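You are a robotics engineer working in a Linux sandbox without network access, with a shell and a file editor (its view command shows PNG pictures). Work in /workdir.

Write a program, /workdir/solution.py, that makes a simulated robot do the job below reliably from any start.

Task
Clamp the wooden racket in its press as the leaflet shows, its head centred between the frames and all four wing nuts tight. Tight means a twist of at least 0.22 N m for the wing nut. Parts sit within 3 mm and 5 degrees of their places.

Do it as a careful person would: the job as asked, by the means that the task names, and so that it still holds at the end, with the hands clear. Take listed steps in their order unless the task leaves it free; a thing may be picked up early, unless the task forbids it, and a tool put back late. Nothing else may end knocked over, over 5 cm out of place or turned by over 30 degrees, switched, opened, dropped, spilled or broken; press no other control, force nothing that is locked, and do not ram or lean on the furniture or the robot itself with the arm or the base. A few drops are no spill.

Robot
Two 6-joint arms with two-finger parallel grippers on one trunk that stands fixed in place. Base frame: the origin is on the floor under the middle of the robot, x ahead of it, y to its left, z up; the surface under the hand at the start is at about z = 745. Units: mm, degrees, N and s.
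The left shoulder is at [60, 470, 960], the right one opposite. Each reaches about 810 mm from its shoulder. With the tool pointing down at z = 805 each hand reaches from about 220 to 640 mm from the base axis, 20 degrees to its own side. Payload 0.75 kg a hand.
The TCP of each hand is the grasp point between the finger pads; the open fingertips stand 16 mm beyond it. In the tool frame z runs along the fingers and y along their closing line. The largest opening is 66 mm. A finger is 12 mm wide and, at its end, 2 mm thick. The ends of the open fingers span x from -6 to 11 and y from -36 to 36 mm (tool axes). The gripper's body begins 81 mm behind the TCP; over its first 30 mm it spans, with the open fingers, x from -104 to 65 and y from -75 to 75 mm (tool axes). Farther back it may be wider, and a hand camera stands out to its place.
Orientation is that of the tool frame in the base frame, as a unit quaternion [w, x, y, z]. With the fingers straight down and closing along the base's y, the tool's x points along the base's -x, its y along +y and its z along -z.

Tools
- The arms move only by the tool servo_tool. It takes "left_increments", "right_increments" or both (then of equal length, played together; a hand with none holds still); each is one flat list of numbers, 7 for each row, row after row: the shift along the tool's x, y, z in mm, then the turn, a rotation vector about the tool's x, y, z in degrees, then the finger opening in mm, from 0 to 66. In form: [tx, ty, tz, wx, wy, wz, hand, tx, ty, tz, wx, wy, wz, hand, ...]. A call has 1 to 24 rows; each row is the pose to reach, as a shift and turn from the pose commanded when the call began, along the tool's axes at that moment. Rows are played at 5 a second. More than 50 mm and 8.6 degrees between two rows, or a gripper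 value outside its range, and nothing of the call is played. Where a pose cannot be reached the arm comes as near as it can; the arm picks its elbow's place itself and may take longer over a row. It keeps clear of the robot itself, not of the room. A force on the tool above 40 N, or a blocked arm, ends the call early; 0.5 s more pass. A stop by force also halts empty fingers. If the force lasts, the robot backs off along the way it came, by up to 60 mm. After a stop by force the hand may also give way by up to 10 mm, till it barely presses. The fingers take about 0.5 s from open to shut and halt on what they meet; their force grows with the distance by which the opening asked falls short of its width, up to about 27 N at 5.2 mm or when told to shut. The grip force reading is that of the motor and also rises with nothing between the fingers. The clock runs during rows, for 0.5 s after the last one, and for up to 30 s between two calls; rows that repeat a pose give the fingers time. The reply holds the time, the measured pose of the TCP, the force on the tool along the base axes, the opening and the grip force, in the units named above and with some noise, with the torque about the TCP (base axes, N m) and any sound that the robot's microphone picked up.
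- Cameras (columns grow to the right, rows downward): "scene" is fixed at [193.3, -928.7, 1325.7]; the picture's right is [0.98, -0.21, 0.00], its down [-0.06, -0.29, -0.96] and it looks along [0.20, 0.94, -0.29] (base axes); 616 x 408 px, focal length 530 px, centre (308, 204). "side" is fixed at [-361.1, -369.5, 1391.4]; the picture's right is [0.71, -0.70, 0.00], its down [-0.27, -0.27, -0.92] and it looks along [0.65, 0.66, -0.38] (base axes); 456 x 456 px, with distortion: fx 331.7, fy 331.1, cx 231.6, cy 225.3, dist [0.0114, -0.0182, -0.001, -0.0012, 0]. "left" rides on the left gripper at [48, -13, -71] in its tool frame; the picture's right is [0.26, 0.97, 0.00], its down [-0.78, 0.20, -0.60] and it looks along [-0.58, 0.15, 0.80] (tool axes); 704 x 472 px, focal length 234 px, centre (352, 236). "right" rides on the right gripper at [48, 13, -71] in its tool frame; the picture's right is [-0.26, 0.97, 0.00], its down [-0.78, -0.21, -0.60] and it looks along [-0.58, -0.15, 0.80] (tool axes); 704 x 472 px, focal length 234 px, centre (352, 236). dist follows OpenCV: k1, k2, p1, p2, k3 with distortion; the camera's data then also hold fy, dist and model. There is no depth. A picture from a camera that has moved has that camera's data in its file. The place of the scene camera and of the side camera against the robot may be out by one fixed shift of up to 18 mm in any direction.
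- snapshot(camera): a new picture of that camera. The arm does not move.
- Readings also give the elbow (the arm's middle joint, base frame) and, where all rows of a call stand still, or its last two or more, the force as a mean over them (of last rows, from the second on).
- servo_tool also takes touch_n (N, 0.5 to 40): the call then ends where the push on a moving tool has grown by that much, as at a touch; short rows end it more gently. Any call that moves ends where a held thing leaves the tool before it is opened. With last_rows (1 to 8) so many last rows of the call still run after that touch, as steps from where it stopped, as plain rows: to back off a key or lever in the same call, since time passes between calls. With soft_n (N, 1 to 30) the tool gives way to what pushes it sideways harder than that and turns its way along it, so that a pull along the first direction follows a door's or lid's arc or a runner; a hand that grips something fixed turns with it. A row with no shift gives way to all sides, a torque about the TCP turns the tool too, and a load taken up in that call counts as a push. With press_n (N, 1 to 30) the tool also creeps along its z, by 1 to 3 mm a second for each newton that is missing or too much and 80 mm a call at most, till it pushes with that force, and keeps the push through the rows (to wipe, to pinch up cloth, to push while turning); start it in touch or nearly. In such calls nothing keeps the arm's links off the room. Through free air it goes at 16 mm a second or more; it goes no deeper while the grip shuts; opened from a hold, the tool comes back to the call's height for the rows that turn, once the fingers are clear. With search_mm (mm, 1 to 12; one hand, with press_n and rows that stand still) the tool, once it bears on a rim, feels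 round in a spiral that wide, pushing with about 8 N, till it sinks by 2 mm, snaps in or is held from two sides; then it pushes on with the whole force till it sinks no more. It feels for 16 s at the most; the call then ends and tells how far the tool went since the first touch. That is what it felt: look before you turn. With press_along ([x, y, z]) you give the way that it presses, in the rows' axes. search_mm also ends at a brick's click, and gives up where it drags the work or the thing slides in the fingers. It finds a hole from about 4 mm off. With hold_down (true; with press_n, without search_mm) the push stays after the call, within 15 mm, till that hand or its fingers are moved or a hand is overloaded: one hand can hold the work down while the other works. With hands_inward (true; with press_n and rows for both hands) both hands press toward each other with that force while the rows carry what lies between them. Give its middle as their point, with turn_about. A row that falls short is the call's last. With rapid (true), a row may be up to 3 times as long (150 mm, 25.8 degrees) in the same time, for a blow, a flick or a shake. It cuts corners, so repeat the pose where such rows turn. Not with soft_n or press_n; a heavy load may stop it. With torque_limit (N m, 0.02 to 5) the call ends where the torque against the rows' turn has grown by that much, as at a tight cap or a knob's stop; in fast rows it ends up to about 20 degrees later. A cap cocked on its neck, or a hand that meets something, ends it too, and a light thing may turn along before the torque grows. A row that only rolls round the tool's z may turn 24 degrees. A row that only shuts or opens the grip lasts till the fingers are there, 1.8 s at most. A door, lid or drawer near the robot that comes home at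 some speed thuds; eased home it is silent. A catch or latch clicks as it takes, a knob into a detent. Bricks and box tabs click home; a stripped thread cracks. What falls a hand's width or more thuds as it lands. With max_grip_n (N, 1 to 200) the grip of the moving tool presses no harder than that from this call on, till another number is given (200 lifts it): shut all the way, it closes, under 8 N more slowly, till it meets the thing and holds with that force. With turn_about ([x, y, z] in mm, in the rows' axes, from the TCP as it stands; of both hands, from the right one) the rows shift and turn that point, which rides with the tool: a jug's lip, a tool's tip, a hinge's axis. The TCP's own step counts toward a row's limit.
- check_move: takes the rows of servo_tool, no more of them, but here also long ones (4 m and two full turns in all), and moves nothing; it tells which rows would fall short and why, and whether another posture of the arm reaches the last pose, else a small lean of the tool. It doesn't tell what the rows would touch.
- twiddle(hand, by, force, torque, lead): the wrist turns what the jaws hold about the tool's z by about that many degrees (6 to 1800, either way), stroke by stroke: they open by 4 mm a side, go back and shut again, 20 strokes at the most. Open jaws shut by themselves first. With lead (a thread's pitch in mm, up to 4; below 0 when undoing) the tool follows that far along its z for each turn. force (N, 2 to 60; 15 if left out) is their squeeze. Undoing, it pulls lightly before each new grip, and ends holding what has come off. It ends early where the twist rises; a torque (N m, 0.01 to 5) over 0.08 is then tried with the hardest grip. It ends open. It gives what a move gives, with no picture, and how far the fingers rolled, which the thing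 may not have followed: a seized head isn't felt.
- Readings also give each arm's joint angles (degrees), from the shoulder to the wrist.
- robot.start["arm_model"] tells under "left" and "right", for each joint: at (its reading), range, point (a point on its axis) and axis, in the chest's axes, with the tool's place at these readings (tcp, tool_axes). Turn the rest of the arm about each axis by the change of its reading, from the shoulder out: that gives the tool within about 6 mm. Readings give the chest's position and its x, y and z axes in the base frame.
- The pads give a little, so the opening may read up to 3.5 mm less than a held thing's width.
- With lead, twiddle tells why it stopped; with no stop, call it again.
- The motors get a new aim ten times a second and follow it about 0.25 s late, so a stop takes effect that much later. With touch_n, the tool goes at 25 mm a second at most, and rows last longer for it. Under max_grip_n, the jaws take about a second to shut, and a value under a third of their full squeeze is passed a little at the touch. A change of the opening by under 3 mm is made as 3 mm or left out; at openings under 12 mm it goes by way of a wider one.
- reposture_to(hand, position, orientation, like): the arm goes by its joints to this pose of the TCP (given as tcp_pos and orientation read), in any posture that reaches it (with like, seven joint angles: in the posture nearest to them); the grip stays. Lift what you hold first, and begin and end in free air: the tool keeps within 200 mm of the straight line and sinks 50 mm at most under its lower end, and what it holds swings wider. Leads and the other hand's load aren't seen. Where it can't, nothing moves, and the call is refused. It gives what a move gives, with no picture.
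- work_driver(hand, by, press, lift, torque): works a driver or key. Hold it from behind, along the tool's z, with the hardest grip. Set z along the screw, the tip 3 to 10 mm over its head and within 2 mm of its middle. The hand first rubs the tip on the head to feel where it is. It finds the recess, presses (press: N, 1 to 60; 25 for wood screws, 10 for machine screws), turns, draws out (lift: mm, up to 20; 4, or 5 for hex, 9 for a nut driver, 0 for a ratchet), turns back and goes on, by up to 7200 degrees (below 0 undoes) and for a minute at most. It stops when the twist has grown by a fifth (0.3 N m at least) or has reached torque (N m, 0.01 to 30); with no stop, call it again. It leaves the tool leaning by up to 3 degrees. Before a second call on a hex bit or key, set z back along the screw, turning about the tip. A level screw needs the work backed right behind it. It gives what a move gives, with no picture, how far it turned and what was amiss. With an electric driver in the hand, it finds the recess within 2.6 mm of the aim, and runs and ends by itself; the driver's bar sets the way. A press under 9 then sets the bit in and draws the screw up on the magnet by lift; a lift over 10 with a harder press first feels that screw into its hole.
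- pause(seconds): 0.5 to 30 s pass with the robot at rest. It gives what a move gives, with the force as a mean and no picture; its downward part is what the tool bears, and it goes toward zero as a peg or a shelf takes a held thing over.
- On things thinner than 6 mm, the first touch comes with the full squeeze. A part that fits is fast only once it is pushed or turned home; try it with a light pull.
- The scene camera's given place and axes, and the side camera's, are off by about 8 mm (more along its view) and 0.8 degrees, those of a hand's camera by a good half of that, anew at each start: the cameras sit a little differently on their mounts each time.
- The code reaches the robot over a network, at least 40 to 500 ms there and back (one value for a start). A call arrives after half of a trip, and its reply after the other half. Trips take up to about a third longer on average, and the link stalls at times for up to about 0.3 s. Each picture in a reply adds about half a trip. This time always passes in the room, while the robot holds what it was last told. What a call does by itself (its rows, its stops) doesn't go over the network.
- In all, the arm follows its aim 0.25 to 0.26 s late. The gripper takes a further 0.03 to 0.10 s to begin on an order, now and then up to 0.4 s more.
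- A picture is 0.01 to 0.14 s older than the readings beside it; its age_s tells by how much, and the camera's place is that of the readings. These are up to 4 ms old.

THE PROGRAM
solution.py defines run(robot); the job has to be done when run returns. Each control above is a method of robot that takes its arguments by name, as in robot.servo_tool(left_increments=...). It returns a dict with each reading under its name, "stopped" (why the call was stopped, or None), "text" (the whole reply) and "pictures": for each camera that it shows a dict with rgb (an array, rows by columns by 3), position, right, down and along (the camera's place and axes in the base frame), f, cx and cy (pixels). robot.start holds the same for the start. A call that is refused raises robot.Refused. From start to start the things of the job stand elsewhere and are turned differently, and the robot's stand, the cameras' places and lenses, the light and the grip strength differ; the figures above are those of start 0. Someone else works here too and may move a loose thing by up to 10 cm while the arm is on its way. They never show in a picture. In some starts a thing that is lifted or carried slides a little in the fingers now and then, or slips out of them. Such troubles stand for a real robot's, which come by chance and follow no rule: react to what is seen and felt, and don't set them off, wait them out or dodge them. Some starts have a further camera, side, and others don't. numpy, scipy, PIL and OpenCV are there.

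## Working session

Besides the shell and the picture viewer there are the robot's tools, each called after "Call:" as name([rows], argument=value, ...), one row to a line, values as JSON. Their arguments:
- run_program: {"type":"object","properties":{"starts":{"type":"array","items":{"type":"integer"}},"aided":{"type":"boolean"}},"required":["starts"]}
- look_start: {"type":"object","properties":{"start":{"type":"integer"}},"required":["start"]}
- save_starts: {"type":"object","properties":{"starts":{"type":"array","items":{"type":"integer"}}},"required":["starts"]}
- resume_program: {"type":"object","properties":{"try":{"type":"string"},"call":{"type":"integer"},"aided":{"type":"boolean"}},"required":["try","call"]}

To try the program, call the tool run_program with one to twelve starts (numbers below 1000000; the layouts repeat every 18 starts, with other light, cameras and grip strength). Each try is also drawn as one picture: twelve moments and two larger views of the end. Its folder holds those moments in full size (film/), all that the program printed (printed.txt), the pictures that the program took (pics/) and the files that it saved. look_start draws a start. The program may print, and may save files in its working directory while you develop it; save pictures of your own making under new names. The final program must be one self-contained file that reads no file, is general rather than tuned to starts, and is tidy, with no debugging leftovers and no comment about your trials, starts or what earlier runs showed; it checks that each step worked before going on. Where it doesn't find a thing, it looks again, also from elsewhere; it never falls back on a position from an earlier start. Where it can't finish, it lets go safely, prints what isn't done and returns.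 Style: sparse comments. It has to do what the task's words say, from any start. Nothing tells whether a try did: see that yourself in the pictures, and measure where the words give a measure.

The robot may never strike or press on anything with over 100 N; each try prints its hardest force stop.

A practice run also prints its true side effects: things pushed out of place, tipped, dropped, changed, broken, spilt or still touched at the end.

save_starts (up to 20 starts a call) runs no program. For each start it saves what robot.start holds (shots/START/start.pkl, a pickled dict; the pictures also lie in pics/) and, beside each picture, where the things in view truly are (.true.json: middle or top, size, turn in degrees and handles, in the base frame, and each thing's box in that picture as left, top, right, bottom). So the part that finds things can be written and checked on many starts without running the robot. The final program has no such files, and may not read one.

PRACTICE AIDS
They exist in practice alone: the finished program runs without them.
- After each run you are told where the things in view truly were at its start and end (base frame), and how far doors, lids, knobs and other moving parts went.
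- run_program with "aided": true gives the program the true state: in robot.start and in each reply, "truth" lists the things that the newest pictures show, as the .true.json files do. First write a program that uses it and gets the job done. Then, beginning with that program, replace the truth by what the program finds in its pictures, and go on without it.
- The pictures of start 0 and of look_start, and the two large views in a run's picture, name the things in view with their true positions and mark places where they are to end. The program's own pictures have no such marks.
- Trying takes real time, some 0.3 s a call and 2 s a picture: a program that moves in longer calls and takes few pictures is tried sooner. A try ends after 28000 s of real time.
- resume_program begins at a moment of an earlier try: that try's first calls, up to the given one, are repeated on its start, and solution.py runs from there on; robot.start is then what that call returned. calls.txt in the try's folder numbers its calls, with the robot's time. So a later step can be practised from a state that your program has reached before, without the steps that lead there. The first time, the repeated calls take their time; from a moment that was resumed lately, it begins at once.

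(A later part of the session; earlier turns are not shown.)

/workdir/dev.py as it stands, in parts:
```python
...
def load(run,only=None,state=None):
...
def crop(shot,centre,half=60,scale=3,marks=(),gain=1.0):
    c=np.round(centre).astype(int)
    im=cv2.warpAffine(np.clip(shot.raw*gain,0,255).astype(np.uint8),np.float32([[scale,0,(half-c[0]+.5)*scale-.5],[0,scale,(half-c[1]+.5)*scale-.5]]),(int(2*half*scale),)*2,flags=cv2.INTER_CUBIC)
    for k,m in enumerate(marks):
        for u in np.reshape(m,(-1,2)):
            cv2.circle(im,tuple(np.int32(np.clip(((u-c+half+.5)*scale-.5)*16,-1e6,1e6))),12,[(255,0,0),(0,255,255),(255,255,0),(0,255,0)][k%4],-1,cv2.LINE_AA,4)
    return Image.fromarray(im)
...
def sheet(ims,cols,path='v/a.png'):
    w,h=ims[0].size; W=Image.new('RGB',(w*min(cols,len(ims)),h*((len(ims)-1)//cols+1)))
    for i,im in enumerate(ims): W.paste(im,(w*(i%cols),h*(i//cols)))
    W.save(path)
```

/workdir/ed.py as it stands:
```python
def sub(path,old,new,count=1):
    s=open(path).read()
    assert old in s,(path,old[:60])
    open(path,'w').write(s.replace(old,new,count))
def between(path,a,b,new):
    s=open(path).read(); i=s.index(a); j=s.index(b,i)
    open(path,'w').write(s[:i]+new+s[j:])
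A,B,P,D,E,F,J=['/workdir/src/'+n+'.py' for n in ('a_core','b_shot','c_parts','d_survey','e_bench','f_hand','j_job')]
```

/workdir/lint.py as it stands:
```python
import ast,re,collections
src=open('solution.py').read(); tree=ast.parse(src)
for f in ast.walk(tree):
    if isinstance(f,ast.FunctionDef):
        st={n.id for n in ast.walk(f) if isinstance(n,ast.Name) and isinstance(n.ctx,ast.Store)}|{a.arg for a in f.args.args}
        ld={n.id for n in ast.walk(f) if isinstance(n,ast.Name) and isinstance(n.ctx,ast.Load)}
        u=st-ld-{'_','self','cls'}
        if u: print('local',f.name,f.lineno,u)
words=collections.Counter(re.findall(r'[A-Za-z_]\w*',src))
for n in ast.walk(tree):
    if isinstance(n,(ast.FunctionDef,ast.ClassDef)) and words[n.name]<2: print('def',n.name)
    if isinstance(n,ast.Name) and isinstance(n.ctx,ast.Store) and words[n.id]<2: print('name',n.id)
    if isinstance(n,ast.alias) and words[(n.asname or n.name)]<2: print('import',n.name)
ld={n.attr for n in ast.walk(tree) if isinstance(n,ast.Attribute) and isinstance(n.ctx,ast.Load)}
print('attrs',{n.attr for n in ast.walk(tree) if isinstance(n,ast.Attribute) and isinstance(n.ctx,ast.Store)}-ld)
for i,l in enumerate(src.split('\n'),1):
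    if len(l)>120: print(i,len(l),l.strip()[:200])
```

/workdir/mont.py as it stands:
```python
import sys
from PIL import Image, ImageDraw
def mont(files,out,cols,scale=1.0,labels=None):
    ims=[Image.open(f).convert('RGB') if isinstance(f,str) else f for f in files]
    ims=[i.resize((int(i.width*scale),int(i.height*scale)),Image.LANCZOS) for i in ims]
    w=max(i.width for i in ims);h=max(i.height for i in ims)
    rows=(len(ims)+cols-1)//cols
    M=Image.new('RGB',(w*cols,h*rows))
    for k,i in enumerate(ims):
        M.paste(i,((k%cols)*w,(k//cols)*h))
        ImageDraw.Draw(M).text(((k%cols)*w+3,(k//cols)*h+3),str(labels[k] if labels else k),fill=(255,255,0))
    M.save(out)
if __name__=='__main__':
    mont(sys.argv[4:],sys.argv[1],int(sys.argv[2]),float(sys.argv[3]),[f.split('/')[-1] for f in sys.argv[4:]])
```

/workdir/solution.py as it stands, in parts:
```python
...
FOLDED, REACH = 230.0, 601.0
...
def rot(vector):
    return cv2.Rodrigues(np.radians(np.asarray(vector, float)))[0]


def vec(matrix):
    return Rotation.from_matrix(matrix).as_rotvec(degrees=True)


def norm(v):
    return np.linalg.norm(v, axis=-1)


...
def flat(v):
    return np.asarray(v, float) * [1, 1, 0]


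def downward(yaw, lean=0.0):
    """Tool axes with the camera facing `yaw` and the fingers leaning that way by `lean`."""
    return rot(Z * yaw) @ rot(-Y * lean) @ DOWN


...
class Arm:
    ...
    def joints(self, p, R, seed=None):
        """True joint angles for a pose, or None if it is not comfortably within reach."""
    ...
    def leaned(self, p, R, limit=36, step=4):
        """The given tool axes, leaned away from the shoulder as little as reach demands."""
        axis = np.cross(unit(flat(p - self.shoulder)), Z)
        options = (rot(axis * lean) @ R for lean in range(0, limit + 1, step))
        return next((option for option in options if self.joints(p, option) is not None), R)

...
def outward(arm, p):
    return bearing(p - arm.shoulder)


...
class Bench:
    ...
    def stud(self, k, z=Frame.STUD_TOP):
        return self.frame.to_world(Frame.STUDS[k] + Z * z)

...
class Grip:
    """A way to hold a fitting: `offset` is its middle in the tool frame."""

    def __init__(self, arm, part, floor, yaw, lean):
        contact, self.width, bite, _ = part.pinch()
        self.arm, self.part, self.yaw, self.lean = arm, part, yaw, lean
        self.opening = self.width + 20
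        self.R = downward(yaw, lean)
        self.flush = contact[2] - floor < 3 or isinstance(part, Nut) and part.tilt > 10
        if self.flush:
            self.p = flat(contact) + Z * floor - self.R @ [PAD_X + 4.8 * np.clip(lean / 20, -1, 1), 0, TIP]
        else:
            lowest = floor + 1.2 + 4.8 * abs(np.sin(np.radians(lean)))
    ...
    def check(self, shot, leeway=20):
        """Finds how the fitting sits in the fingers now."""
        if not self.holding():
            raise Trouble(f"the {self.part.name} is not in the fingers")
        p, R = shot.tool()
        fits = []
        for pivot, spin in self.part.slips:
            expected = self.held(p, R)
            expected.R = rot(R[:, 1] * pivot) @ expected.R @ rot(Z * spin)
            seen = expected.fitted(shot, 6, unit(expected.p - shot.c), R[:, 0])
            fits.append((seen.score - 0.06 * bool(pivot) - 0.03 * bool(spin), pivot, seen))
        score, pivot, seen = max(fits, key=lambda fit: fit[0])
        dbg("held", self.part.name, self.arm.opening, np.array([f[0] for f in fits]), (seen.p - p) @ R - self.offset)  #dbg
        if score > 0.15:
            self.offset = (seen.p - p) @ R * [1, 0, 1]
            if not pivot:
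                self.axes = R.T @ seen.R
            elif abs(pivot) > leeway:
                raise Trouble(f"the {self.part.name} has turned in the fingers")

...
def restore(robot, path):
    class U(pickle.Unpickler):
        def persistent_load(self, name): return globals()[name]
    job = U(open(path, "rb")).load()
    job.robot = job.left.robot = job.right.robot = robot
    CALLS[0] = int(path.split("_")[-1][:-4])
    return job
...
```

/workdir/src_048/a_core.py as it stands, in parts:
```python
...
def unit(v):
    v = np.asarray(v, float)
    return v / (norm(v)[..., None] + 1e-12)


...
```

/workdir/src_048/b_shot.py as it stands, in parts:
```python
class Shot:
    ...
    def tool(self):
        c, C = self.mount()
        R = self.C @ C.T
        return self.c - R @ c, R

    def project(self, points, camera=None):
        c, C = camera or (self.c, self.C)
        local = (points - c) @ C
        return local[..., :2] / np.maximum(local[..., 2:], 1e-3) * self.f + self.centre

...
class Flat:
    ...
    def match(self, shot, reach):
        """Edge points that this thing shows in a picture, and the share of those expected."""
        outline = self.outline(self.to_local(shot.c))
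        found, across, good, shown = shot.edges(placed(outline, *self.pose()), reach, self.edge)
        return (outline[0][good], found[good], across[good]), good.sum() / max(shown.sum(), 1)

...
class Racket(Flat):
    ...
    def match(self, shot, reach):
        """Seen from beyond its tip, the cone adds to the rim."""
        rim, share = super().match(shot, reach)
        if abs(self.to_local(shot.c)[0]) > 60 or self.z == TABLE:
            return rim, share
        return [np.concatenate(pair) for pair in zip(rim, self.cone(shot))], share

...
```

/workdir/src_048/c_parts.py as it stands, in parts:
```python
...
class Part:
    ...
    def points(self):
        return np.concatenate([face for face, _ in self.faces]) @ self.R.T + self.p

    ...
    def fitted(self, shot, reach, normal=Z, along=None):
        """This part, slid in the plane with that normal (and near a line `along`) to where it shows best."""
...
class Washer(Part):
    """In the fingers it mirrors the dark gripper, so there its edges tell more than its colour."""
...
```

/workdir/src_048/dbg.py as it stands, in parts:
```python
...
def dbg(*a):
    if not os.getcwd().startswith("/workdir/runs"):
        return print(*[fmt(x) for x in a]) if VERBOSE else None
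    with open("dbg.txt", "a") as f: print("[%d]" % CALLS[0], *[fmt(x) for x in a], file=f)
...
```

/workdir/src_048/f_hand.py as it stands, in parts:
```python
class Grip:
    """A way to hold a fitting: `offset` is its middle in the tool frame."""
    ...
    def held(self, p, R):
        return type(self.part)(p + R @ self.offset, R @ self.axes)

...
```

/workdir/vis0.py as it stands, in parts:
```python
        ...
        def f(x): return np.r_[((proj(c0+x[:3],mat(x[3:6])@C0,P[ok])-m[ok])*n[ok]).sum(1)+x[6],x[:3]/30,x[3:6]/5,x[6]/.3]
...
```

```bash
cd /workdir && cat > an52.py <<'E'
from dev import *
run='048_start219/'
ns=[487,490,492,496,498,639,642,644,656,658,740,752]
job,sh=load(run,only=ns,state='runs/'+run+'state_457.pkl')
ims=[]
for n in ns:
    if n not in sh: print('no',n); continue
    s=sh[n]; p,R=s.tool()
    g=Grip(job.left,Washer(np.array([300,0,763.5])),755,0,27)
    e=g.held(p,R); f=e.fitted(s,6,unit(e.p-s.c),R[:,0]); print(n,(f.p-e.p)@R,f.score,s.p if hasattr(s,'p') else p, g.offset)
    ims.append(crop(s,s.project(e.p),50,3,marks=[s.project(f.points())]))
sheet(ims,4)
E
python3 an52.py
```

```text
487 [-1.36  0.43 -0.77] 0.5371828079223633 [ 323.61 -136.06  817.41] [ 3.5  0.  11.5]
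490 [ 0.52 -0.79  0.37] 0.44597572088241577 [342.46 385.8  832.8 ] [ 3.5  0.  11.5]
492 [ 0.52 -0.77  0.37] 0.6010743975639343 [400.56 421.51 832.24] [ 3.5  0.  11.5]
496 [5.65 0.98 2.9 ] 0.13071781396865845 [365.02 395.67 799.02] [ 3.5  0.  11.5]
498 [-6.08 -1.15 -3.1 ] 0.12356801331043243 [365.71 394.65 798.87] [ 3.5  0.  11.5]
639 [-0.34  0.16 -0.2 ] 0.5916650295257568 [ 324.69 -135.59  817.43] [ 3.5  0.  11.5]
642 [ 2.   -0.23  1.09] 0.5015456676483154 [340.61 387.62 835.  ] [ 3.5  0.  11.5]
644 [2.09 0.38 1.07] 0.6847207546234131 [399.23 422.11 832.3 ] [ 3.5  0.  11.5]
656 [ 3.56 -0.34  1.94] 0.31784600019454956 [363.71 396.51 797.39] [ 3.5  0.  11.5]
658 [ 3.47 -0.25  1.88] 0.30442336201667786 [363.45 396.42 797.76] [ 3.5  0.  11.5]
740 [2.35 0.25 1.23] 0.7338767051696777 [412.97 430.02 833.62] [ 3.5  0.  11.5]
752 [2.33 0.11 1.23] 0.6655892133712769 [362.64 396.35 798.39] [ 3.5  0.  11.5]
```

View /workdir/v/a.png

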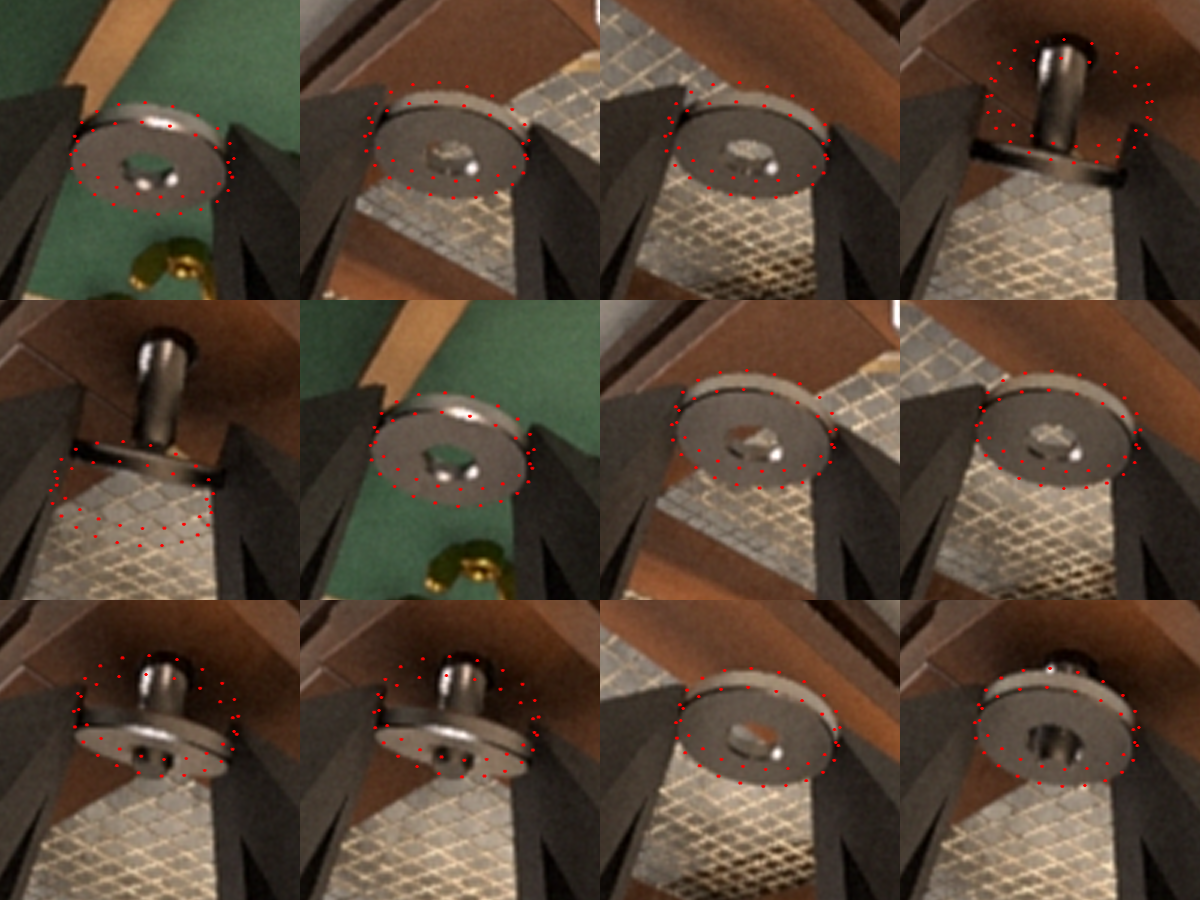

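```bash
cd /workdir && cat > an55.py <<'E'
import glob,re,numpy as np
num=lambda s:[float(v) for v in s.split()]
rows=[]
for f in sorted(glob.glob('runs/04[15678]_*/dbg.txt')):
    n=0;pend=None
    for l in open(f):
        m=re.match(r'\[(\d+)\] close (washer|spacer|wing nut) .* grip (\w+) (\S+) (\S+)',l)
        if m: n=0; lean=float(m[5]); pend=None
        m=re.match(r'\[(\d+)\] held (spacer|washer|wing nut) (\S+) \[([^\]]*)\] \[([^\]]*)\]',l)
        if m:
            n+=1
            if n==2: d=num(m[5]); sc=num(m[4]); pend=[f[5:17],int(m[1]),m[2],lean,np.sign(d[0])*np.hypot(d[0],d[2]),max(sc),int(np.argmax(sc))]
        m=re.match(r'\[(\d+)\] onto .*\[([^\]]*)\]$',l)
        if m and pend: rows.append(pend+num(m[2])); pend=None
for kind in ('spacer','washer','wing nut'):
    R=[r for r in rows if r[2]==kind]; d=np.array([r[4] for r in R])
    print(kind,len(R),np.percentile(d,[1,5,25,50,75,95,99]).round(2))
    for r in sorted(R,key=lambda r:r[4]):
        if abs(r[4])>1.0: print('   ',r[0],r[1],'lean',r[3],'d %.1f sc %.2f slip %d'%tuple(r[4:7]),'->',r[7:], 'OK' if r[9]<-3.6 and np.hypot(r[7],r[8])<2.4 else 'MISS')
E
python3 an55.py
```

```text
spacer 239 [-0.34 -0.09 -0.02  0.04  0.07  0.2   1.17]
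    046_start210 119 lean 0.0 d 1.1 sc 0.76 slip 0 -> [-0.27, 1.07, -6.82] OK
    047_start237 199 lean 0.0 d 1.2 sc 0.53 slip 0 -> [2.75, -0.32, -1.71] MISS
    041_start45/ 68 lean 6.0 d 1.2 sc 0.71 slip 0 -> [-0.98, 0.12, -6.59] OK
    048_start237 225 lean 21.0 d 1.5 sc 0.66 slip 0 -> [2.86, -0.21, 1.4] MISS
    041_start49/ 66 lean 18.0 d 3.5 sc 0.80 slip 0 -> [1.91, 0.22, 0.24] MISS
washer 235 [-0.31 -0.    0.11  0.18  0.28  0.49  1.98]
    048_start219 437 lean 27.0 d 1.4 sc 0.55 slip 0 -> [0.76, -0.33, -6.25] OK
    048_start219 740 lean 27.0 d 1.4 sc 0.72 slip 0 -> [-0.3, -0.24, -7.18] OK
    045_start147 626 lean 27.0 d 1.9 sc 0.36 slip 0 -> [2.53, 0.39, 1.73] MISS
    046_start207 423 lean 18.0 d 2.0 sc 0.42 slip 0 -> [0.16, 0.12, -6.56] OK
    048_start219 492 lean 27.0 d 2.2 sc 0.60 slip 0 -> [1.43, 1.05, -3.79] OK
    048_start219 644 lean 27.0 d 2.8 sc 0.68 slip 0 -> [0.19, 0.08, -6.8] OK
wing nut 227 [-0.37 -0.33 -0.18 -0.11 -0.02  0.19  0.79]
    046_start211 718 lean 0.0 d 2.7 sc 0.45 slip 0 -> [-1.95, 0.15, -6.9] OK
    041_start57/ 777 lean 0.0 d 2.7 sc 0.47 slip 0 -> [0.44, -1.18, -4.73] OK
```

```bash
cd /workdir && cat > e22.py <<'E'
from ed import *
sub(A,'''        """The given tool axes, leaned away from the shoulder as little as reach demands."""
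        axis = np.cross(unit(flat(p - self.shoulder)), Z)
        options = (rot(axis * lean) @ R for lean in range(0, limit + 1, step))
''','''        """The given tool axes, leaned away from the shoulder, or toward it when near, as little as reach demands."""
        axis = np.cross(unit(flat(p - self.shoulder)), Z)
        axis *= 1 if norm(p - 200 * R[:, 2] - self.shoulder) > FOLDED else -1
        options = (rot(axis * lean) @ R for lean in range(0, limit + 1, step))
''')
sub(F,'''    """A way to hold a fitting: `offset` is its middle in the tool frame."""

''','''    """A way to hold a fitting: `offset` is its middle in the tool frame."""
    measured = False

''')
sub(F,'''        """Finds how the fitting sits in the fingers now."""''','''        """Finds how the fitting sits in the fingers now. What slides after it was measured slides straight down."""''')
sub(F,'''            self.offset = (seen.p - p) @ R * [1, 0, 1]
''','''            before, now = self.held(p, R).p - shot.c, seen.p - shot.c
            if self.measured and now[2] < before[2] - 0.6:
                now *= norm(flat(before)) / norm(flat(now))
            self.offset, self.measured = (shot.c + now - p) @ R * [1, 0, 1], True
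''')
E
python3 e22.py && python3 build.py --final && python3 lint.py && cat > t_r.py <<'E'
RESUME, STOP = "/workdir/runs/048_start219/state_457.pkl", 13
E
python3 build.py t_r.py --job && tail -5 solution.py; cat build.py; cat > an52.py <<'E'
from dev import *
job=restore(None,'runs/048_start219/state_457.pkl'); a=job.left
for p in ([330,379,834.],[327,448,834.]):
    p=np.array(p)
    for yaw in (-30,0,30):
        R=downward(outward(a,job.bench.stud(1))+yaw,27); L=a.leaned(p,R)
        print(p,yaw,norm(p-200*R[:,2]-a.shoulder),a.joints(p,R),a.joints(p,L),vec(L@R.T))
E
python3 build.py; python3 an52.py
```

```text
local rim_edge 477 {'outside'}
local confirmed 582 {'shot'}
local outline 629 {'eye'}
local check 1418 {'shot'}
def run
attrs set()
    job.done = 0
    return restore(robot, RESUME) if RESUME else job


RESUME, STOP = "/workdir/runs/048_start219/state_457.pkl", 13
import sys,glob,re
args=[a for a in sys.argv[1:] if not a.startswith('--')]
final='--final' in sys.argv
s=''.join(open(f).read() for f in sorted(glob.glob('/workdir/src/[a-z]_*.py')))
if final:
    s=''.join(l for l in s.splitlines(True) if not l.rstrip().endswith('#dbg'))
else:
    s+=open('/workdir/src/dbg.py').read()
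open('/workdir/lib.py','w').write(s)
for a in args: s+='\n\n'+open(a).read()
if args or final or '--job' in sys.argv: open('/workdir/solution.py','w').write(s)
compile(s,'solution.py','exec')
[330. 379. 834.] -30 211.91123619494246 None [  9.1   -0.38 144.84  33.75  25.14 -63.26] [ 2.56  7.58 -0.  ]
[330. 379. 834.] 0 200.53015591751927 None [ 20.51  -1.12 144.13  -6.79  22.82  12.43] [ 3.83 11.37  0.  ]
[330. 379. 834.] 30 222.09666116011263 None [ 31.66   0.28 145.54 -44.85  26.94  86.48] [1.28 3.79 0.  ]
[327. 448. 834.] -30 211.07851887045322 None [ -9.59  -0.3  145.22  37.94  32.37 -84.01] [ 0.66  7.97 -0.  ]
[327. 448. 834.] 0 185.22425731386943 None [  1.22  -2.09 144.45   9.87  28.06 -20.28] [ 1.31 15.95  0.  ]
[327. 448. 834.] 30 192.17667370405294 None [ 13.01  -2.32 146.02 -25.13  27.09  49.73] [ 0.99 11.96  0.  ]
```

Call:
resume_program(try="048_start219", call=457)

```text
start 219: the program ran to its end; ended at 1139 s after 150 calls; force stops 0; side effects: none; picture: runs/049_start219/film.png
truly, at the start (base frame, mm): studded press frame middle [470.0, 164.0, 768.0], turned -91.0 degrees; wooden racket middle [322.0, 283.0, 756.0], turned -91.0 degrees; top press frame middle [601.0, 472.0, 759.0], turned -99.0 degrees; black spacer middle [285.0, -167.0, 759.0], turned -18.0 degrees; steel washer middle [331.0, -127.0, 763.0], turned 93.0 degrees; black spacer middle [426.0, -128.0, 759.0], turned 64.0 degrees; steel washer middle [334.0, -183.0, 763.0], turned 93.0 degrees; black spacer middle [281.0, -268.0, 759.0], turned 124.0 degrees; steel washer middle [337.0, -239.0, 763.0], turned 93.0 degrees; black spacer middle [477.0, -181.0, 750.0], turned 49.0 degrees; steel washer middle [340.0, -295.0, 763.0], turned 93.0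 degrees; wing nut middle [389.0, -124.0, 764.0], turned -177.0 degrees; wing nut middle [392.0, -180.0, 764.0], turned -177.0 degrees; wing nut middle [395.0, -236.0, 764.0], turned -177.0 degrees; wing nut middle [398.0, -292.0, 764.0], turned -177.0 degrees; fittings board middle [336.0, -211.0, 753.0], turned -87.0 degrees
truly, at the end (base frame, mm): studded press frame middle [464.0, 278.0, 768.0], turned -91.0 degrees; wooden racket middle [457.0, 73.0, 760.0], turned -92.0 degrees; top press frame middle [463.0, 280.0, 780.0], turned -91.0 degrees; black spacer middle [564.0, 394.0, 760.0], turned 19.0 degrees; steel washer middle [564.0, 394.0, 777.0], turned 142.0 degrees; black spacer middle [367.0, 398.0, 760.0], turned 123.0 degrees; steel washer middle [368.0, 399.0, 777.0], turned 109.0 degrees; black spacer middle [385.0, 162.0, 760.0], turned 142.0 degrees; steel washer middle [539.0, 159.0, 777.0], turned 108.0 degrees; black spacer middle [538.0, 159.0, 760.0], turned 92.0 degrees; steel washer middle [384.0, 162.0, 777.0], turned 67.0 degrees; wing nut middle [392.0, -130.0, 764.0], turned -178.0 degrees; wing nut middle [394.0, -185.0, 764.0], turned -178.0 degrees; wing nut middle [395.0, -241.0, 764.0], turned -178.0 degrees; wing nut middle [397.0, -297.0, 764.0], turned -178.0 degrees; fittings board middle [337.0, -215.0, 753.0], turned -88.0 degrees
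```

```bash
cd /workdir; . ./g.sh; W=130 g 049 219 0 2000 'TROUBLE|onto|held'; python3 build.py --final && python3 lint.py && grep -c dbg solution.py; sed -n '/^class Bench/,$p' src/e_bench.py | head -0; wc -l solution.py
```

```text
[466] held washer 20.80 [0.76 0.39 0.36 0.38 0.23] [0.11 -0.15 0.05]
[485] held washer 20.80 [0.62 0.33 0.2 0.31 0.22] [0.42 0.24 0.2]
[490] held washer 20.50 [0.58 0.35 0.27 0.21 0.32] [0.51 0.63 0.19]
[496] onto washer 1 (0 0) [0.48 -0.12 3.4] [1.21 0.55 -4.5]
[498] held washer 20.50 [0.35 0.17 0.47 0.12 0.31] [-1.17 0.64 -0.69]
[513] held washer 20.80 [0.71 0.38 0.34 0.4 0.22] [-0.07 0.05 -0.03]
[532] held washer 20.50 [0.6 0.32 0.21 0.28 0.23] [0.28 0.14 0.14]
[537] held washer 20.50 [0.48 0.26 0.23 0.18 0.25] [0.18 0.37 0.05]
[549] onto washer 2 (0 0) [-0.15 0.27 2.82] [-0.47 -0.03 -7.7]
[551] held washer 20.50 [0.58 0.35 0.15 0.4 0.26] [0.1 0.13 0.03]
[568] held washer 20.80 [0.71 0.38 0.33 0.37 0.19] [0.59 0.17 0.35]
[587] held washer 20.50 [0.62 0.33 0.25 0.3 0.22] [0.39 0.21 0.19]
[592] held washer 20.50 [0.4 0.34 0.21 0.28 0.22] [0.29 0.55 0.09]
[596] onto washer 3 (0 0) [0.41 0.33 2.25] [-1.06 -0.43 -6.97]
[598] held washer 20.50 [0.56 0.32 0.23 0.25 0.27] [0.48 0.78 0.16]
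local rim_edge 477 {'outside'}
local confirmed 582 {'shot'}
local outline 629 {'eye'}
local check 1418 {'shot'}
def run
attrs set()
0
2297 solution.py
```

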